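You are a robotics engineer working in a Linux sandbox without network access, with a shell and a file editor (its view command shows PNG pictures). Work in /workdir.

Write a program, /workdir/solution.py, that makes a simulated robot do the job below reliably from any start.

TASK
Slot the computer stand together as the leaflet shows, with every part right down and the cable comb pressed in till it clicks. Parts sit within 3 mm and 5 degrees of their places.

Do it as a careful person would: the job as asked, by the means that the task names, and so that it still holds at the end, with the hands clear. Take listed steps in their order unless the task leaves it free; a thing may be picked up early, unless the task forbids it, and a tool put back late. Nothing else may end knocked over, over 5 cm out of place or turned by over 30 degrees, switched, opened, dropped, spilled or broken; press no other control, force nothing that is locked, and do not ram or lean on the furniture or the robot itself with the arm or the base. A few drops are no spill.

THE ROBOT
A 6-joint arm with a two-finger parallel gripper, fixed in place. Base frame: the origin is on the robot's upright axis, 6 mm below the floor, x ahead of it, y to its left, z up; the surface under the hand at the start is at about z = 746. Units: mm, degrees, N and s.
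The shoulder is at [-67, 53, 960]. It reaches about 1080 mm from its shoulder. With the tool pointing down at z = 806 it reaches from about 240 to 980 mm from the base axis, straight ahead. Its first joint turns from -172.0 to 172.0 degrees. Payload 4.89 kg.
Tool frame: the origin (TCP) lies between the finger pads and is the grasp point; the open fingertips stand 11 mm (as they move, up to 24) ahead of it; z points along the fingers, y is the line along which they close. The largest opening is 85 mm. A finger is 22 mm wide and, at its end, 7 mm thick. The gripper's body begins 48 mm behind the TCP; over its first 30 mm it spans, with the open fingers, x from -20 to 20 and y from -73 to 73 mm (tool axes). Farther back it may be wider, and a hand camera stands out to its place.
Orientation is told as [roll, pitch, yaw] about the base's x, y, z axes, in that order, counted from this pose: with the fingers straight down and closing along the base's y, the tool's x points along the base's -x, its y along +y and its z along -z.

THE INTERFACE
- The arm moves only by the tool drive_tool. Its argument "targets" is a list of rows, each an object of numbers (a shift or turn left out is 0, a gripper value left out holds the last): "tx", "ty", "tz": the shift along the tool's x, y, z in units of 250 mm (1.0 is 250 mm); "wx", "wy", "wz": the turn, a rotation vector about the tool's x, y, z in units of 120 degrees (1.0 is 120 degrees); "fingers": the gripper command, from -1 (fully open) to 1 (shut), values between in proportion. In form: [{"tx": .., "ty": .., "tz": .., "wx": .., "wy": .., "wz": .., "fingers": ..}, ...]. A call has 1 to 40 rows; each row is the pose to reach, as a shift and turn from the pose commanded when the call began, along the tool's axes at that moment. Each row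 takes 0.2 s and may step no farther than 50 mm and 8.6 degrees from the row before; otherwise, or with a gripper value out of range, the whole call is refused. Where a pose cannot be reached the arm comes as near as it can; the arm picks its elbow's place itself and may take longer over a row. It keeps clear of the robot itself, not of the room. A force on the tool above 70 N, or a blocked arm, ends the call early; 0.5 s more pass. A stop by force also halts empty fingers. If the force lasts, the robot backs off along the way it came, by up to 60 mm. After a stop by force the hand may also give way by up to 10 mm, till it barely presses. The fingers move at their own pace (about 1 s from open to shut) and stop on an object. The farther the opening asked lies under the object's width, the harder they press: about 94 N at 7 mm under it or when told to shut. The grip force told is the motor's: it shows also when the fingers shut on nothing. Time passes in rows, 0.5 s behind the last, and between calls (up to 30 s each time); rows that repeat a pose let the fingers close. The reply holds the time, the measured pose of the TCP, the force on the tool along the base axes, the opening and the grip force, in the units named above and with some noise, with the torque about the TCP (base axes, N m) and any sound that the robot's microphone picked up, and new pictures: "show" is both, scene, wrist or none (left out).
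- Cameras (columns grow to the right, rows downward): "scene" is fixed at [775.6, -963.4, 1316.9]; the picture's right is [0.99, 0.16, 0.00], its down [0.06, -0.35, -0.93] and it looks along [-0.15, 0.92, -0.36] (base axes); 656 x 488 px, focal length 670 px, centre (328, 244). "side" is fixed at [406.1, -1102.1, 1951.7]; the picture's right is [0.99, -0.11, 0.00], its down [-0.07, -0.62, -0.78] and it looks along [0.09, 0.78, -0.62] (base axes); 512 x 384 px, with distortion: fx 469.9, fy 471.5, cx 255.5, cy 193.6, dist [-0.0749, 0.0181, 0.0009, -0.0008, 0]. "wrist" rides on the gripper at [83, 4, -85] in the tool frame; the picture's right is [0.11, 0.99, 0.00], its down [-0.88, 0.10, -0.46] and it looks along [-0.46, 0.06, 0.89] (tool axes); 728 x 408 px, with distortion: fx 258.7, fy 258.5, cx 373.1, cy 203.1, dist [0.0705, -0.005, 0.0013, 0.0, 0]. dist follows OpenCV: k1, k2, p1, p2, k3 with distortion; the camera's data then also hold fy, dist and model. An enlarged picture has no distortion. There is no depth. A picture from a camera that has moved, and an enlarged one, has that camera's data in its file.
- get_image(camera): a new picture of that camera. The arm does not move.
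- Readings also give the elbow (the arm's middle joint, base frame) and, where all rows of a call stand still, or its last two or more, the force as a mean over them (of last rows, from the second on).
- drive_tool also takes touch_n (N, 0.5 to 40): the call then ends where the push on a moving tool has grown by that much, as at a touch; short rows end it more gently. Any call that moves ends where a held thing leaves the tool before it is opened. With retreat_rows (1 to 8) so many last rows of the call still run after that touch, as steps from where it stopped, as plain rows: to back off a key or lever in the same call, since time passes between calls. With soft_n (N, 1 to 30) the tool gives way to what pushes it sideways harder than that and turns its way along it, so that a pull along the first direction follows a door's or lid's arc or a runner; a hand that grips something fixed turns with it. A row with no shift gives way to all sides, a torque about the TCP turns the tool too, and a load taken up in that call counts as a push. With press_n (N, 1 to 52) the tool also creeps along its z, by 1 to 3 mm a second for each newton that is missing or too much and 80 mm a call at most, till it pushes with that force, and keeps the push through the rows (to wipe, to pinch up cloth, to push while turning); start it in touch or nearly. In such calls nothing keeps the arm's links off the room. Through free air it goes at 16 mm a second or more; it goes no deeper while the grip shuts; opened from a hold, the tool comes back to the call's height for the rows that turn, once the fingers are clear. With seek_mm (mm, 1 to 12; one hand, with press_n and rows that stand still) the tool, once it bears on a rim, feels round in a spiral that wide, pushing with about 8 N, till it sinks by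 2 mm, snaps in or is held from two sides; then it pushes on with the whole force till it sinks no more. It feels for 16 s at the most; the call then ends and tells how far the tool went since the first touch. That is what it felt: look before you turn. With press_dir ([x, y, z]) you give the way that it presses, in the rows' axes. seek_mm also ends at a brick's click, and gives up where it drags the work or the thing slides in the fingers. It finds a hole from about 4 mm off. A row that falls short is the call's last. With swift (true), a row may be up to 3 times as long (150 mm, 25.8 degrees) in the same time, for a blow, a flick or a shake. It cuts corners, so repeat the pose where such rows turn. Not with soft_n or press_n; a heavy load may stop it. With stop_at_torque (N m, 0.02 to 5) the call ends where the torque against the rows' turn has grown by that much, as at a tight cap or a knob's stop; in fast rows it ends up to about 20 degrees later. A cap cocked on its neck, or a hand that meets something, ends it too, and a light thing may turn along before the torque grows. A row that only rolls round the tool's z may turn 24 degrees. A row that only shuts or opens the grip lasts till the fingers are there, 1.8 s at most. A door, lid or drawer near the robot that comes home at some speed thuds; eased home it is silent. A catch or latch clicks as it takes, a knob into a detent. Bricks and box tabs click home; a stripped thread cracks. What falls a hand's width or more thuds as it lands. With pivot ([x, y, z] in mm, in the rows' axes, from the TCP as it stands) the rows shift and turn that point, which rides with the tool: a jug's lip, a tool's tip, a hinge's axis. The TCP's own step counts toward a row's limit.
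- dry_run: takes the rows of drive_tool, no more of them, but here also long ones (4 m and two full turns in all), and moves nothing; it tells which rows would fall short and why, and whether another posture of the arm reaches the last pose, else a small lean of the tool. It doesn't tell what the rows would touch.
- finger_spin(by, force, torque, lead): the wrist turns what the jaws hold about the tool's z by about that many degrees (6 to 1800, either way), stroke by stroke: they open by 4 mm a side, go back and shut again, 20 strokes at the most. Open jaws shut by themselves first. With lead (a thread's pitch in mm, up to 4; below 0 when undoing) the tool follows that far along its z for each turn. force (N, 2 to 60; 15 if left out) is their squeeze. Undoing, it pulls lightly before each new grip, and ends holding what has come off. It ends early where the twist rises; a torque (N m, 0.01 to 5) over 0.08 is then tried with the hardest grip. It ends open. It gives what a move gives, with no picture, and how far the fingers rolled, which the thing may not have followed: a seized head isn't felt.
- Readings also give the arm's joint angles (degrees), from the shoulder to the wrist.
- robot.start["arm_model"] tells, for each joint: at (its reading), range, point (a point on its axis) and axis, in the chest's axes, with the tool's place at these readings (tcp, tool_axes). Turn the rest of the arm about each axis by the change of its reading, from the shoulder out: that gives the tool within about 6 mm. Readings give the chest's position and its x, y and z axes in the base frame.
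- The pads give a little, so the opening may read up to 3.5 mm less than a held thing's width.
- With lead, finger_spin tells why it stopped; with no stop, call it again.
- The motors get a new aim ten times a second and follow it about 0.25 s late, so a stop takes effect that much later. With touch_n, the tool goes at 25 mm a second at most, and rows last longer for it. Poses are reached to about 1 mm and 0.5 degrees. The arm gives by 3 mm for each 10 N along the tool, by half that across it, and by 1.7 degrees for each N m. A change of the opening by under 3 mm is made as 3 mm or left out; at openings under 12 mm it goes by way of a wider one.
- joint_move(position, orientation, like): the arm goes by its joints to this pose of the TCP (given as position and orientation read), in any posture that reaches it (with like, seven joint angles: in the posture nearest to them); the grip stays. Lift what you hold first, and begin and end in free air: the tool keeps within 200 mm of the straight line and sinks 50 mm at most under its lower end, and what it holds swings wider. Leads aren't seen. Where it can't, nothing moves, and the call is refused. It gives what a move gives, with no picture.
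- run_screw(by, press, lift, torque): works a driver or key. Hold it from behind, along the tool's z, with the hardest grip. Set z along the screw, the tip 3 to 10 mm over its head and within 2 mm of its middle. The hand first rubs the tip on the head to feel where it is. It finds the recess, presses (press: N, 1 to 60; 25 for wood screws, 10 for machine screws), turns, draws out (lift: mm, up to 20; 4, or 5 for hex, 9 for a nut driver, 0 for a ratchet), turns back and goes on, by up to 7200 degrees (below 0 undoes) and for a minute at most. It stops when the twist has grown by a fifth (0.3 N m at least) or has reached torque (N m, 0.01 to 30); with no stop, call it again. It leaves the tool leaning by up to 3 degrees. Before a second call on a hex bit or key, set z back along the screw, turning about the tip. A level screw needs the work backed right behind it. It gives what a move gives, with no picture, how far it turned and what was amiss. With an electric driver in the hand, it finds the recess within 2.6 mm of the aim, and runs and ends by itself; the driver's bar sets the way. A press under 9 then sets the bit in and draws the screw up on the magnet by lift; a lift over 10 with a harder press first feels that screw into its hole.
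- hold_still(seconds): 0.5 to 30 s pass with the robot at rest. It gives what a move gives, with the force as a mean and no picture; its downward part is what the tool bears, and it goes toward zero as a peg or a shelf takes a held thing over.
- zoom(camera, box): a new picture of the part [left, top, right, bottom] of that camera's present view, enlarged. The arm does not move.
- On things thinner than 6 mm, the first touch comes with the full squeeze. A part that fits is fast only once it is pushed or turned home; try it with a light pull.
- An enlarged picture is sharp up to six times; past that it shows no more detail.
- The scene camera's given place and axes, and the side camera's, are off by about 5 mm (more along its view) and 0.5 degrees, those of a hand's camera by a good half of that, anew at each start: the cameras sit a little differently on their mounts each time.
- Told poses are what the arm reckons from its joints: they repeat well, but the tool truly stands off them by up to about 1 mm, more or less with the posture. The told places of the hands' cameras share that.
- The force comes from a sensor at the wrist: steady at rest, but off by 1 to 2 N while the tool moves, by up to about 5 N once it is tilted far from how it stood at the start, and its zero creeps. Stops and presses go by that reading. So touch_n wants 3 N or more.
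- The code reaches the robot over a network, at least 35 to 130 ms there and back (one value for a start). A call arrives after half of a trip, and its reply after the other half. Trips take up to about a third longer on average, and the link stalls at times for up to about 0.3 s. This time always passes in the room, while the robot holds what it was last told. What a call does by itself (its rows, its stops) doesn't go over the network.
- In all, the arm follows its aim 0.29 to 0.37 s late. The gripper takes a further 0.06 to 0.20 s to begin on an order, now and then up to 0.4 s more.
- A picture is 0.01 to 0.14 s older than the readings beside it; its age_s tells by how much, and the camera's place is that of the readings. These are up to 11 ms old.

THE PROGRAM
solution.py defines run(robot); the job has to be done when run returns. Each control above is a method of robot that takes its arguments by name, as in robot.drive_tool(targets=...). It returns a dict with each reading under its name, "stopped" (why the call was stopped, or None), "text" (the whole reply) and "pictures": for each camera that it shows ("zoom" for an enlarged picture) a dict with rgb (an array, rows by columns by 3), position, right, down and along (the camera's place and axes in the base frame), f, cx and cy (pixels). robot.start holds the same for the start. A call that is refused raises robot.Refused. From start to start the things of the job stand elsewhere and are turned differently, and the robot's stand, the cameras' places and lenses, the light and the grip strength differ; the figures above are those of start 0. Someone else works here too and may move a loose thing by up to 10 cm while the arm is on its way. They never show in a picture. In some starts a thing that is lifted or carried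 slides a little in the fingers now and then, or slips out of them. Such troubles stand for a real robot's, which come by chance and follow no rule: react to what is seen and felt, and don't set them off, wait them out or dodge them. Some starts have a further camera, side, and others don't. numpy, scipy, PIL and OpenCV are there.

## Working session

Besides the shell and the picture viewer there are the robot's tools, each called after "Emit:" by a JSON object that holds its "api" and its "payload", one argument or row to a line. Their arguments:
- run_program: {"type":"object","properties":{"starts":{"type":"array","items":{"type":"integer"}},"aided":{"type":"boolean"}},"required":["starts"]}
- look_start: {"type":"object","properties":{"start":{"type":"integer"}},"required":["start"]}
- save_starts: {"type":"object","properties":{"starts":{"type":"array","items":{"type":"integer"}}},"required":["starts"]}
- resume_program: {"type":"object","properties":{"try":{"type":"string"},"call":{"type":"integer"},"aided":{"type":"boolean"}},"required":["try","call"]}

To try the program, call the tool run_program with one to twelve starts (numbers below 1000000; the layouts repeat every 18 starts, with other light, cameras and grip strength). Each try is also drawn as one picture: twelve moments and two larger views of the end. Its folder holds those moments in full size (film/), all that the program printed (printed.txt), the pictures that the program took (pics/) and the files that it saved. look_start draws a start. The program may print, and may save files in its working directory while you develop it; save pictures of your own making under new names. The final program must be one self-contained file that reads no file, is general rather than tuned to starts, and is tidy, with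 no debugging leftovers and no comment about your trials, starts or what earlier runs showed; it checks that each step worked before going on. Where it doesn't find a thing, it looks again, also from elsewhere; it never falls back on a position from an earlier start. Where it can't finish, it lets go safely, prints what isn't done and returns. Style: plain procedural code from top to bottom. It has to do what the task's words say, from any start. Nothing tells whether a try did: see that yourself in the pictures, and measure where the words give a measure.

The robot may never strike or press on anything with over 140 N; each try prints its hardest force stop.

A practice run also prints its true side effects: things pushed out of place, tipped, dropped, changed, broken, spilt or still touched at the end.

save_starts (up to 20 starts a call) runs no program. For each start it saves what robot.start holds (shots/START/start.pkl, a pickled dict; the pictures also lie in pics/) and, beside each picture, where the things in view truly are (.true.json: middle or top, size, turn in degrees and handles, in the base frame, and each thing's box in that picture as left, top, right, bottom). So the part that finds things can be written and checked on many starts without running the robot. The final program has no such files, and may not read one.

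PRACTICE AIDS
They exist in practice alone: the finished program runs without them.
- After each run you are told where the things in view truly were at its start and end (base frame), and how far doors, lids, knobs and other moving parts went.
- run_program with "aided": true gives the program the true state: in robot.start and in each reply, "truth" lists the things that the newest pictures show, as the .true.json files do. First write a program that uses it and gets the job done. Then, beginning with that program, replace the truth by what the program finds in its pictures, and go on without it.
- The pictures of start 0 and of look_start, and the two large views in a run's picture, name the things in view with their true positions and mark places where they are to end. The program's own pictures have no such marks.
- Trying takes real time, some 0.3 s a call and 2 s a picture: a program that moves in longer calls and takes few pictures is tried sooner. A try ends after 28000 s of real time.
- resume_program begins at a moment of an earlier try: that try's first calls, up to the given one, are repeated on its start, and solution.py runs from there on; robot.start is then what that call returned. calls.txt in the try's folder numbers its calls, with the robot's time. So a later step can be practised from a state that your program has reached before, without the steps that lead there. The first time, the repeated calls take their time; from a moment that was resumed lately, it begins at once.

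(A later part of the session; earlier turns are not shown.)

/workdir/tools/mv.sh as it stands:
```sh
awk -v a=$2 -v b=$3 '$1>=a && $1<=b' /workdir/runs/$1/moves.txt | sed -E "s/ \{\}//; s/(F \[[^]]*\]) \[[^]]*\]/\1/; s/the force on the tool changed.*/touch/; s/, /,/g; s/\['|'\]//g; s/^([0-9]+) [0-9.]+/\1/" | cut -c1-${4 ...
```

```bash
cd /workdir && cat runs/025_start20/dbg.txt | cut -c1-130; sh tools/mv.sh 025_start20 7 24 130 | grep roll
```

```text
6 measure rail(561,283,760 l90 s0.00 m0.78 h0.00 e0.76 true-0+0-0) -> True
10 roll_over rail(552,263,761 l-1000 s0.00 m0.78 h0.00 e0.76 true+9+19-1) -> True
11 [('plain r', [561.0, 282.0, 760.0], -26.0, 89)]
17 measure rail(552,263,761 l180 s0.00 m0.78 h0.00 e0.76 true+9+19-1) -> False
21 roll_over rail(542,244,759 l-1000 s0.00 m0.78 h0.00 e0.76 true+19+38+1) -> True
22 [('plain r', [561.0, 282.0, 760.0], -26.0, 89)]
28 measure rail(542,244,759 l90 s0.00 m0.78 h0.00 e0.76 true+19+38+1) -> False
32 roll_over rail(552,263,761 l-1000 s0.00 m0.78 h0.00 e0.76 true+16+31-2) -> True
33 [('plain r', [568.0, 294.0, 759.0], -33.0, 90)]
39 measure rail(552,263,761 l180 s0.00 m0.78 h0.00 e0.76 true+16+31-2) -> False
43 roll_over rail(561,281,759 l-1000 s0.00 m0.78 h0.00 e0.76 true+13+21+0) -> True
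44 [('plain r', [574.0, 302.0, 759.0], -42.0, 90)]
44 real 59.23 robot 52.91 cpu 6.93 pics 20 clock 596.0
7 roll_over 12 [528.5,283.7,819.8] [0.0,0.0,-25.7] F [-0.4,0.6,0.9] w 0.0 29.1 j7 42.8 []
8 roll_over 20 {'touch_n': 4} [528.0,283.7,791.7] [0.0,0.0,-25.7] F [-1.2,0.0,4.3] w 0.0 28.5 j7 42.8 []
9 roll_over 16 [518.4,263.0,781.4] [0.0,0.0,-25.7] F [-0.2,0.8,0.8] w 0.0 28.9 j7 40.9 []
10 roll_over 7 [507.6,241.1,814.9] [0.0,0.0,-25.7] F [0.1,0.8,0.5] w 0.0 28.8 j7 38.7 []
18 roll_over 13 [546.7,252.4,820.5] [0.1,0.0,-26.2] F [-0.2,0.6,0.9] w 0.0 28.6 j7 39.5 []
19 roll_over 20 {'touch_n': 4} [547.1,252.8,791.3] [0.1,0.0,-26.2] F [0.2,0.6,0.8] w 0.0 29.0 j7 39.5 []
20 roll_over 16 [535.9,230.5,782.0] [0.1,0.0,-26.2] F [-0.2,0.6,1.0] w 0.0 29.1 j7 37.4 []
21 roll_over 7 [524.6,208.8,815.6] [0.1,0.0,-26.2] F [0.3,0.4,0.1] w 0.0 29.2 j7 35.2 []
```

```bash
cd /workdir && wc -l src/*.py dev/*.py && cat src/10_geom.py src/20_see.py
```

```text
   265 src/10_geom.py
   204 src/20_see.py
   216 src/30_find.py
   185 src/40_move.py
   284 src/50_look.py
   327 src/60_hold.py
   253 src/70_main.py
    92 dev/aided.py
    66 dev/base.py
    16 dev/drop.py
    10 dev/exp.py
    83 dev/hooks.py
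    20 dev/res.py
    31 dev/survey.py
  2052 total
"""Slot the computer stand together: comb, cheeks, plain rail, slotted rails, front stops, rest pads.

Every thing is a set of convex blocks whose edges are matched to the pictures. Poses are 4 x 4
matrices in the base frame; units are mm, degrees and N.
"""
import re
from itertools import product
from types import SimpleNamespace

import cv2
import numpy as np
from scipy.spatial import ConvexHull, KDTree
from scipy.spatial.transform import Rotation

# What is known so far: the robot, the arm's pose, the cameras' errors, the kit's scale, the things.
W = SimpleNamespace()


class Setback(Exception):
    """A move did not do what it was meant to; the step can be tried again."""


class GiveUp(Exception):
    """The step cannot be done."""


# ---------------------------------------------------------------- poses

def pose(x=0.0, y=0.0, z=0.0, roll=0.0, pitch=0.0, yaw=0.0):
    T = np.eye(4)
    T[:3, :3] = Rotation.from_euler('xyz', [roll, pitch, yaw], degrees=True).as_matrix()
    T[:3, 3] = x, y, z
    return T


def from_step(step):
    """The pose for a shift and a rotation vector in degrees."""
    T = np.eye(4)
    T[:3, :3] = Rotation.from_rotvec(step[3:], degrees=True).as_matrix()
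    T[:3, 3] = step[:3]
    return T


def step_between(A, B):
    """The shift and rotation vector that lead from A to B, in the axes of A."""
    T = inv(A) @ B
    return np.r_[T[:3, 3], Rotation.from_matrix(T[:3, :3]).as_rotvec(degrees=True)]


def inv(T):
    return np.linalg.inv(T)


def apply(T, points):
    return np.asarray(points) @ T[:3, :3].T + T[:3, 3]


def norm(vectors):
    return np.linalg.norm(vectors, axis=-1)


def unit(vectors):
    return vectors / (norm(vectors)[..., None] + 1e-12)


def wrap(angle):
    return (angle + 180.0) % 360.0 - 180.0


def heading(vector):
    return np.degrees(np.arctan2(vector[1], vector[0]))


def raised(T, height):
    return pose(z=height) @ T


def lean_of(T):
    """The angle between a thing's z and the vertical."""
    return np.degrees(np.arccos(np.clip(T[2, 2], -1, 1)))


FINGERS_DOWN = pose(pitch=180)


# ---------------------------------------------------------------- shapes

def block(x, y, z, top=0.0, bottom=0.0, side=0.0):
    """The corners of a box with chamfers at its top, its bottom and its upright edges."""
    corners = []
    for height, inset in ((z[0], bottom), (z[0] + bottom, 0), (z[1] - top, 0), (z[1], top)):
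        for a, b in ((max(inset, side), inset), (inset, max(inset, side))):
            corners += product((x[0] + a, x[1] - a), (y[0] + b, y[1] - b), [height])
    return np.unique(np.array(corners, float), axis=0)


def plate(outline, half):
    """The corners of a plate with this outline in x and z."""
    return np.array([(x, y, z) for x, z in outline for y in (-half, half)], float)


def gap_to(solids, points):
    """How far each point is outside the solids at least (below 0 inside)."""
    return np.min([(points @ planes[:, :-1].T + planes[:, -1]).max(-1) for planes in solids], axis=0)


def shape(blocks, colour, holes=(), unseen=(), shortest=4.0, rounded=False, scaled=True):
    """A model: its solids, points on its edges with their two faces, and points on its skin.

    Holes are (x, y, half length, half width) in the plane z = 0. Unseen blocks give no edges.
    Of a rounded model only the outline shows as an edge.
    """
    hulls = [ConvexHull(corners) for corners in [*blocks, *unseen]]
    solids = [np.unique(hull.equations.round(6), axis=0) for hull in hulls]
    lines, skin = [], []
    for index, hull in enumerate(hulls):
        for i, j in ((i, j) for i, near in enumerate(hull.neighbors) for j in near if i < j):
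            faces = hull.equations[[i, j], :3]
            a, b = hull.points[np.intersect1d(hull.simplices[i], hull.simplices[j])]
            skin += list(np.linspace(a, b, 2 + int(norm(b - a) / (3.5 if norm(b - a) < 23 else 8))))
            if faces[0] @ faces[1] < 0.99 and index < len(blocks) and norm(b - a) >= shortest:
                lines.append((a, b, faces[0], faces[1], 0))
    for x, y, dx, dy in holes:
        rim = np.array([(x - dx, y - dy, 0), (x + dx, y - dy, 0), (x + dx, y + dy, 0), (x - dx, y + dy, 0)])
        lines += [(rim[k - 1], rim[k], (0, 0, 1), (0, 0, 1), 1) for k in range(4)]
    rows = []
    for a, b, face1, face2, hole in lines:
        count = int(2 * np.sqrt(norm(b - a)))
        span = (b - a) / (count + 1)
        rows += [np.r_[a + span * (k + 1), span, face1, face2, hole] for k in range(count)]
    rows = np.array(rows).reshape(-1, 13)
    # Where two blocks join there is no edge: one of its faces lies against the other block.
    for own, other in ((6, 9), (9, 6)):
        face, beside = rows[:, own:own + 3], rows[:, other:other + 3]
        inward = -unit(beside - face * np.sum(face * beside, axis=1, keepdims=True))
        rows = rows[gap_to(solids, rows[:, :3] + 0.1 * face + 0.3 * inward) > 0]
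    skin = np.unique(np.round(skin, 1), axis=0)
    return SimpleNamespace(
        solids=solids, hulls=hulls, skin=skin, colour=colour, rounded=rounded, scaled=scaled,
        middle=(skin.min(0) + skin.max(0)) / 2, radius=norm(np.ptp(skin, axis=0)) / 2,
        points=rows[:, :3], span=rows[:, 3:6], along=unit(rows[:, 3:6]), face1=rows[:, 6:9], face2=rows[:, 9:12],
        hole=rows[:, 12] > 0, end=(np.abs(rows[:, 3]) < 0.5) & (rows[:, 12] == 0))


# The kit at scale 1. Each part's x is its length, and it is gripped across its y. The plane z = 0 is
# the top of the foot, the rack and a rail, the shoulder of a cheek, stop or pad, and the comb's sole.
FOOT_HEIGHT, RACK_HEIGHT, BOARD_HEIGHT = 17.0, 16.0, 8.0
CHEEK_X, SOCKET_Y, SOCKET_DEPTH, PEG_X = 95.0, -35.0, 6.0, 55.0
NOTCH_X, NOTCH_FLOOR, SLOPE = 68.0, 63.2, 0.342


def cheek_shape():
    blocks = [block((x - 10.4, x + 10.4), (-4.5, 4.5), (0, NOTCH_FLOOR + SLOPE * x))
              for x in (-NOTCH_X, 0, NOTCH_X)]
    for left, right in ((-92, -78.4), (-57.6, -10.4), (10.4, 57.6), (78.4, 92)):
        outline = []
        for x, inward in ((left, 1), (right, -1)):
            cut = 0.0 if abs(x) == 92 else 1.8
            rim = x + inward * cut
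            outline += [(x, 0), (x, 75 + SLOPE * x - 1.3 * cut), (rim, 75 + SLOPE * rim)]
        blocks.append(plate(outline, 4.5))
    tabs = [block(x, (-4.5, 4.5), (-11, 0), bottom=2) for x in ((-72, -48), (28, 72))]
    return shape(blocks, 'wood', unseen=tabs)


def rail_shape():
    feet = [block(x, (-10, 10), (-24, -16), bottom=2) for x in ((-130, -99.7), (-90.3, 90.3), (99.7, 130))]
    blocks = [block((-130, 130), (-10, 10), (-16, 0))] + feet
    return shape(blocks, 'wood', holes=[(x, 0, 8.4, 5.4) for x in (-PEG_X, PEG_X)], shortest=5.5)


def pegged_shape(half, height, colour):
    body = block((-half, half), (-10, 10), (0, height), 1.2, 1.2, 1.2)
    return shape([body, block((-8, 8), (-5, 5), (-10, 0), bottom=1.6)], colour, rounded=True)


def comb_shape():
    teeth = [block((x - 3.65, x + 3.65), (-9, 9), (12, 20), top=1) for x in (-12.35, 0, 12.35)]
    return shape([block((-16, 16), (-9, 9), (0, 12), bottom=1.6)] + teeth, 'teal', rounded=True)


def foot_shape():
    slots = [(x, y, 4.9, half) for x in (-CHEEK_X, CHEEK_X) for y, half in ((-60, 12.4), (50, 22.4))]
    slab = block((-125, 125), (-100, 100), (-FOOT_HEIGHT, 0), side=5)
    return shape([slab], 'wood', holes=slots + [(0, SOCKET_Y, 16.4, 9.4)], shortest=20)


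def leaflet_shape():
    sheet = plate([(0, 1.5), (2.6, 0), (154.6, 263.5), (152, 265)], 210)
    prop = plate([(20, 0), (193, 0), (193, 3), (120, 200)], 170)
    return shape([sheet], 'white', unseen=[prop], scaled=False)


SHAPES = {
    'foot': foot_shape(), 'cheek': cheek_shape(), 'rail': rail_shape(), 'comb': comb_shape(),
    'stop': pegged_shape(12, 30, 'orange'), 'pad': pegged_shape(16, 12, 'black'),
    'rack': shape([block((-115, 115), (-120, 120), (-RACK_HEIGHT, 0), side=3)], 'wood', shortest=20),
    'leaflet': leaflet_shape(),
}
KIT = {'rack': 1, 'cheek': 2, 'rail': 3, 'stop': 2, 'comb': 1, 'pad': 2}


def fingertip(opening):
    """How far the fingertips stand ahead of the TCP; they swing on 57 mm links."""
    return np.sqrt(57.0 ** 2 - (opening / 2 - 6) ** 2) - 33.1


def hand_at(T, opening):
    """The gripper with its camera, as a thing."""
    kind = f'hand {opening:.0f}'
    if kind not in SHAPES:
        y, tip = round(opening) / 2, fingertip(opening)
        pad = block((-11, 11), (y, y + 7), (tip - 37, tip))
        back = np.r_[block((-8, 8), (y + 6, y + 12), (tip - 7, tip - 6)),
                     block((-8, 8), (y + 6, y + 14), (tip - 38, tip - 14))]
        links = np.r_[block((-15, 15), (y, y + 29), (tip - 46, tip - 37)),
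                      block((-20, 20), (6, 58 + y / 3), (-80, -62 + y / 4))]
        body = np.r_[block((-20, 20), (-20, 20), (-49, -48)), block((-39, 39), (-42, 42), (-150, -80))]
        rest = [back, back * [1, -1, 1], links, links * [1, -1, 1], body,
                block((-64, -38), (-20, 20), (-145, -85)), block((-48, 48), (-48, 48), (-290, -150), side=25)]
        SHAPES[kind] = shape([pad, pad * [1, -1, 1]], None, unseen=rest, scaled=False)
        camera = shape([block((-22, 32), (-22, 22), (-40, 12))], None).skin + W.mount[:3, 3]
        SHAPES[kind].skin = np.r_[SHAPES[kind].skin, camera]
    return thing_at(kind, T)


def thing_at(kind, T):
    return SimpleNamespace(kind=kind, shape=SHAPES[kind], T=T, score=0.0, match=0.0, holes=0.0, ends=0.0,
                           evidence=0.0, base=None, seat=None)


def scale_of(thing):
    return W.scale if thing.shape.scaled else 1.0


def to_room(thing, points):
    return apply(thing.T, np.asarray(points) * scale_of(thing))


def to_model(thing, points):
    return apply(inv(thing.T), points) / scale_of(thing)


def middle_of(thing):
    return to_room(thing, thing.shape.middle)


def turned(thing, turn):
    """A copy of the thing, turned about its middle by this rotation vector in its own axes."""
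    middle = pose(*thing.shape.middle * scale_of(thing))
    return thing_at(thing.kind, thing.T @ middle @ from_step(np.r_[0, 0, 0, turn]) @ inv(middle))


def is_large(thing):
    return thing.shape.radius > 50


def is_plate(thing):
    return thing.kind in ('foot', 'rack')


def others(*things):
    return [other for other in W.things if all(other is not thing for thing in things)]


# ---------------------------------------------------------------- pictures

def told_pose(picture):
    T = np.eye(4)
    axes = np.c_[picture['right'], picture['down'], picture['along']]
    T[:3, :3], T[:3, 3] = Rotation.from_matrix(axes).as_matrix(), picture['position']
    return T


def lens_of(picture):
    """The camera matrix, for pixels counted from the middle of the first one."""
    return np.array([[picture['f'], 0, picture['cx'] - 0.5],
                     [0, picture.get('fy', picture['f']), picture['cy'] - 0.5], [0, 0, 1]])


def make_view(picture, camera):
    """A picture without distortion, with its camera, its grain and the hand as it stood."""
    K, rgb = lens_of(picture), np.asarray(picture['rgb'], np.float32)
    # A much enlarged picture is shrunk again, which evens out its grain.
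    shrink = 2 if K[0, 0] > 740 else 1
    rgb = cv2.resize(rgb, None, fx=1 / shrink, fy=1 / shrink, interpolation=cv2.INTER_AREA)
    K[:2] = (K[:2] + [0, 0, 0.5]) / shrink - [0, 0, 0.5]
    filled = np.ones(rgb.shape[:2], np.uint8)
    if picture.get('dist') is not None:
        maps = cv2.initUndistortRectifyMap(K, np.array(picture['dist'], float), None, K,
                                           rgb.shape[1::-1], cv2.CV_32F)
        rgb = cv2.remap(rgb, *maps, cv2.INTER_CUBIC, borderMode=cv2.BORDER_REPLICATE)
        filled = cv2.remap(filled, *maps, cv2.INTER_NEAREST)
    filled = cv2.erode(filled, np.ones((9, 9), np.uint8), borderValue=0)
    rgb = cv2.GaussianBlur(rgb.clip(0, 255), (0, 0), 0.8)
    grain = max(0.4, float(np.median(norm(rgb[:, 2:] - rgb[:, :-2]))) / 2)
    return SimpleNamespace(rgb=rgb, filled=filled, K=K, told=told_pose(picture), camera=camera, grain=grain,
                           hand=hand_at(W.tool, W.opening), earlier=None)


def eye_of(view):
    return view.told @ W.camera_error[view.camera]


def pixel_index(view, pixels):
    """Rows and columns of these pixels, kept inside the picture."""
    return tuple((pixels[..., 1 - k].clip(0, view.filled.shape[k] - 1) + 0.5).astype(int) for k in (0, 1))


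def project(view, points):
    """Pixels of these points, their places in the camera's axes, and whether the picture has them."""
    local = apply(inv(eye_of(view)), points)
    pixels = local[..., :2] / np.maximum(local[..., 2:], 1) * view.K.diagonal()[:2] + view.K[:2, 2]
    return pixels, local, (local[..., 2] > 20) & (view.filled[pixel_index(view, pixels)] > 0)


def hidden(points, eye, things, swell):
    """Whether one of these things, swollen by so much, lies between the eye and each point."""
    covered = np.zeros(len(points), bool)
    for thing in things:
        starts, end = to_model(thing, points), to_model(thing, eye)
        for planes in thing.shape.solids:
            at_start = starts @ planes[:, :3].T + planes[:, 3] - swell
            change = planes[:, :3] @ end + planes[:, 3] - swell - at_start
            crossing = -at_start / np.where(change == 0, 1e-9, change)
            enters = np.where(change < 0, crossing, 0).max(1).clip(0)
            covered |= enters < np.where(change >= 0, crossing, 1).min(1).clip(None, 1)
    return covered


def edges_in_sight(thing, eye, blockers):
    """Which of a thing's edge points show from this eye."""
    model = thing.shape
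    toward = unit(to_model(thing, eye) - model.points)
    front1, front2 = (np.sum(toward * face, axis=1) > 0.5 * model.hole for face in (model.face1, model.face2))
    shown = np.flatnonzero(front1 ^ front2 if model.rounded else front1 | front2)
    shown = shown[~hidden(to_room(thing, model.points[shown]), eye, [thing], -0.05)]
    points = to_room(thing, model.points[shown])
    return shown[~hidden(points + 2.5 * unit(eye - points), eye, blockers, 0.7)]


def wide_view():
    return make_view(W.robot.get_image(camera='wrist')['pictures']['wrist'], 'wrist')


def zoomed_views(points, times, count, camera='wrist'):
    """Up to count enlarged pictures that together show as many of these points as they can."""
    lens = W.robot.start['pictures'][camera]
    eye = (W.tool @ W.mount if camera == 'wrist' else told_pose(lens)) @ W.camera_error[camera]
    local = apply(inv(eye), points)
    local = local[local[:, 2] > 0.6 * norm(local[:, :2])]
    if not len(local):
        return []
    distortion = np.zeros(5) if lens.get('dist') is None else np.array(lens['dist'], float)
    pixels = cv2.projectPoints(local, np.zeros(3), np.zeros(3), lens_of(lens), distortion)[0][:, 0]
    size = np.array(np.shape(lens['rgb'])[1::-1], float)
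    pixels, half, views = pixels[np.all((pixels > 0) & (pixels < size), axis=1)], size / times / 2, []
    enough = 0.04 * len(pixels)
    centres = np.array(list(product(*np.linspace(half, size - half, 41).T)))
    while len(views) < count and len(pixels) > enough:
        reach = (np.abs(pixels - centres[:, None]) / half).max(-1)
        best = np.argmax(np.sum((reach < 0.95) * (2 - reach ** 4), axis=1))
        if np.sum(reach[best] < 0.95) <= enough:
            break
        box = np.r_[centres[best] - half, centres[best] + half].clip(0, np.tile(size, 2))
        reply = W.robot.zoom(camera=camera, box=box.tolist())
        views.append(make_view(reply['pictures']['zoom'], camera))
        pixels = pixels[reach[best] >= 0.95]
    return views


# ---------------------------------------------------------------- fitting a model to pictures

def edge_offsets(thing, view, shown, reach):
    """Look across each shown edge, within about reach mm, for where the picture has it.

    Gives the offsets in mm (NaN where there is no edge), the size of a pixel there, the points,
    and the direction in which each offset is measured.
    """
    points = to_room(thing, thing.shape.points[shown])
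    along = thing.shape.along[shown] @ thing.T[:3, :3].T
    across = unit(np.cross(along, points - eye_of(view)[:3, 3]))
    pixels = project(view, points)[0]
    tangent = unit(project(view, points + along)[0] - pixels)
    normal = tangent[:, ::-1] * [-1, 1]
    mm = 1 / np.sum((project(view, points + across)[0] - pixels) * normal, axis=1)
    width = np.maximum(reach / np.abs(mm), 2.0)
    steps = np.arange(-int(width.max()) - 3, int(width.max()) + 4)
    line = pixels[:, None] + steps[:, None] * normal[:, None]
    profile = np.mean([cv2.remap(view.rgb, (line + k * tangent[:, None]).astype(np.float32), None,
                                 cv2.INTER_LINEAR, borderMode=cv2.BORDER_REPLICATE)
                       for k in (-2.4, -1.2, 0, 1.2, 2.4)], axis=0)
    slope = norm(profile[:, 2:] - profile[:, :-2]) / 2
    left, mid, right, steps = slope[:, :-2], slope[:, 1:-1], slope[:, 2:], steps[2:-2]
    peak = (mid >= left) & (mid > right) & (mid > 1.8 * view.grain + 0.004 * norm(profile[:, 2:-2]))
    merit = peak * (np.abs(steps) <= width[:, None]) * np.sqrt(mid) * np.exp(-(steps / width[:, None]) ** 2)
    best = np.arange(len(points)), merit.argmax(1)
    fraction = (left[best] - right[best]) / (2 * (left[best] - 2 * mid[best] + right[best]) - 1e-6)
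    return np.where(merit[best] > 0, (steps[best[1]] + fraction) * mm, np.nan), np.abs(mm), points, across


def fit(thing, views, freedom, reach=4.0, camera_freedom=(0, 0), scale_freedom=0.0, blockers=None):
    """Move a thing's model onto its edges in the views; gives how well it matches (0 to 1).

    Also noted: how well its holes and its ends match, and the sum of the evidence for this pose.
    Freedom says by how much it may be off along and about its own axes; the camera's place and
    turn and the kit's scale are fitted too where they are given freedom.
    """
    blockers = others(thing) if blockers is None else blockers
    spread = np.r_[freedom, np.repeat(camera_freedom, 3), scale_freedom] + 1e-6
    total, sighted = np.zeros(13), None
    thing.match, thing.holes, thing.ends, thing.evidence = 0.0, 0.0, 0.0, -np.inf
    for window in np.geomspace(reach, 0.7, 7):
        if sighted is None or np.abs(step_between(sighted, thing.T)).max() > 1.5:
            sighted = thing.T
            in_sight = [edges_in_sight(thing, eye_of(view)[:3, 3], blockers + [view.hand]) for view in views]
        rows = []
        for view, shown in zip(views, in_sight):
            shown = shown[project(view, to_room(thing, thing.shape.points[shown]))[2]]
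            if len(shown):
                offset, mm, points, across = edge_offsets(thing, view, shown, window)
                effects = [sign * np.c_[across @ T[:3, :3],
                                        np.radians(np.cross(points - T[:3, 3], across)) @ T[:3, :3]]
                           for sign, T in ((1, thing.T), (-1, eye_of(view)))]
                growth = np.sum((points - thing.T[:3, 3]) * across, axis=1)
                rows.append(np.c_[effects[0], effects[1], growth, offset, mm, thing.shape.hole[shown],
                                  thing.shape.end[shown]])
        if sum(map(len, rows)) < 12:
            return 0.0
        rows = np.concatenate(rows)
        found = ~np.isnan(rows[:, 13])
        effect, offset, mm, hole = rows[:, :13], np.nan_to_num(rows[:, 13]), rows[:, 14], rows[:, 15] > 0
        change = np.zeros(13)
        for tolerance in (0.6, 0.4, 0.25, 0.25):
            miss = (offset - effect @ change) / np.maximum(tolerance * window, 0.5 * mm)
            weight = found / (1 + miss ** 2) ** 2 / (0.3 ** 2 + mm ** 2)
            change = np.linalg.solve(effect.T * weight @ effect + np.diag(spread ** -2),
                                     effect.T @ (weight * offset) - total / spread ** 2)
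        total += change
        thing.T = thing.T @ from_step(change[:6])
        W.camera_error[views[0].camera] = W.camera_error[views[0].camera] @ from_step(change[6:12])
        W.scale *= 1 + change[12]
    agrees = found * np.exp(-((offset - effect @ change) / (0.45 + 0.5 * mm)) ** 2)
    thing.match = agrees[~hole].sum() / (np.sum(~hole) + 3)
    thing.holes = agrees[hole].sum() / (np.sum(hole) + 3)
    thing.ends = (agrees @ rows[:, 16] + 1) / (rows[:, 16].sum() + 2)
    # A tilted pose needs more proof than a level one. A rail's ends and notches tell the most.
    doubt = 0.6 + 0.08 * (np.abs(thing.T[2, :3]).max() < 0.9999) - 0.3 * rows[:, 16] * (thing.kind == 'rail')
    thing.evidence = np.sum((agrees - doubt)[~hole]) + max(0, np.sum(agrees[hole] - 0.35))
    return thing.match


def level_freedom(thing, shift=10.0, rise=10.0, turn=10.0, tip=0.0):
    """Freedom in a thing's own axes for sliding, rising, turning about the vertical and tipping."""
    upright = thing.T[2, :3] ** 2
    upright = np.where(upright < 0.02, 0, np.where(upright > 0.98, 1, upright))
    return np.r_[shift + (rise - shift) * upright, tip + (turn - tip) * upright]


def close_views(thing, count):
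    """Enlarged pictures of a thing from where the hand is, as large as count of them allow."""
    eye = W.tool @ W.mount
    shown = edges_in_sight(thing, eye[:3, 3], others(thing) + [hand_at(W.tool, W.opening)])
    shown = np.repeat(shown, 1 + 5 * thing.shape.end[shown] * (thing.kind == 'rail'))
    distance = norm(middle_of(thing) - eye[:3, 3])
    times = np.clip(0.8 * count ** 0.75 * distance / (thing.shape.radius + 12), 1.7, 5)
    return zoomed_views(to_room(thing, thing.shape.points[shown]), times, count)
```

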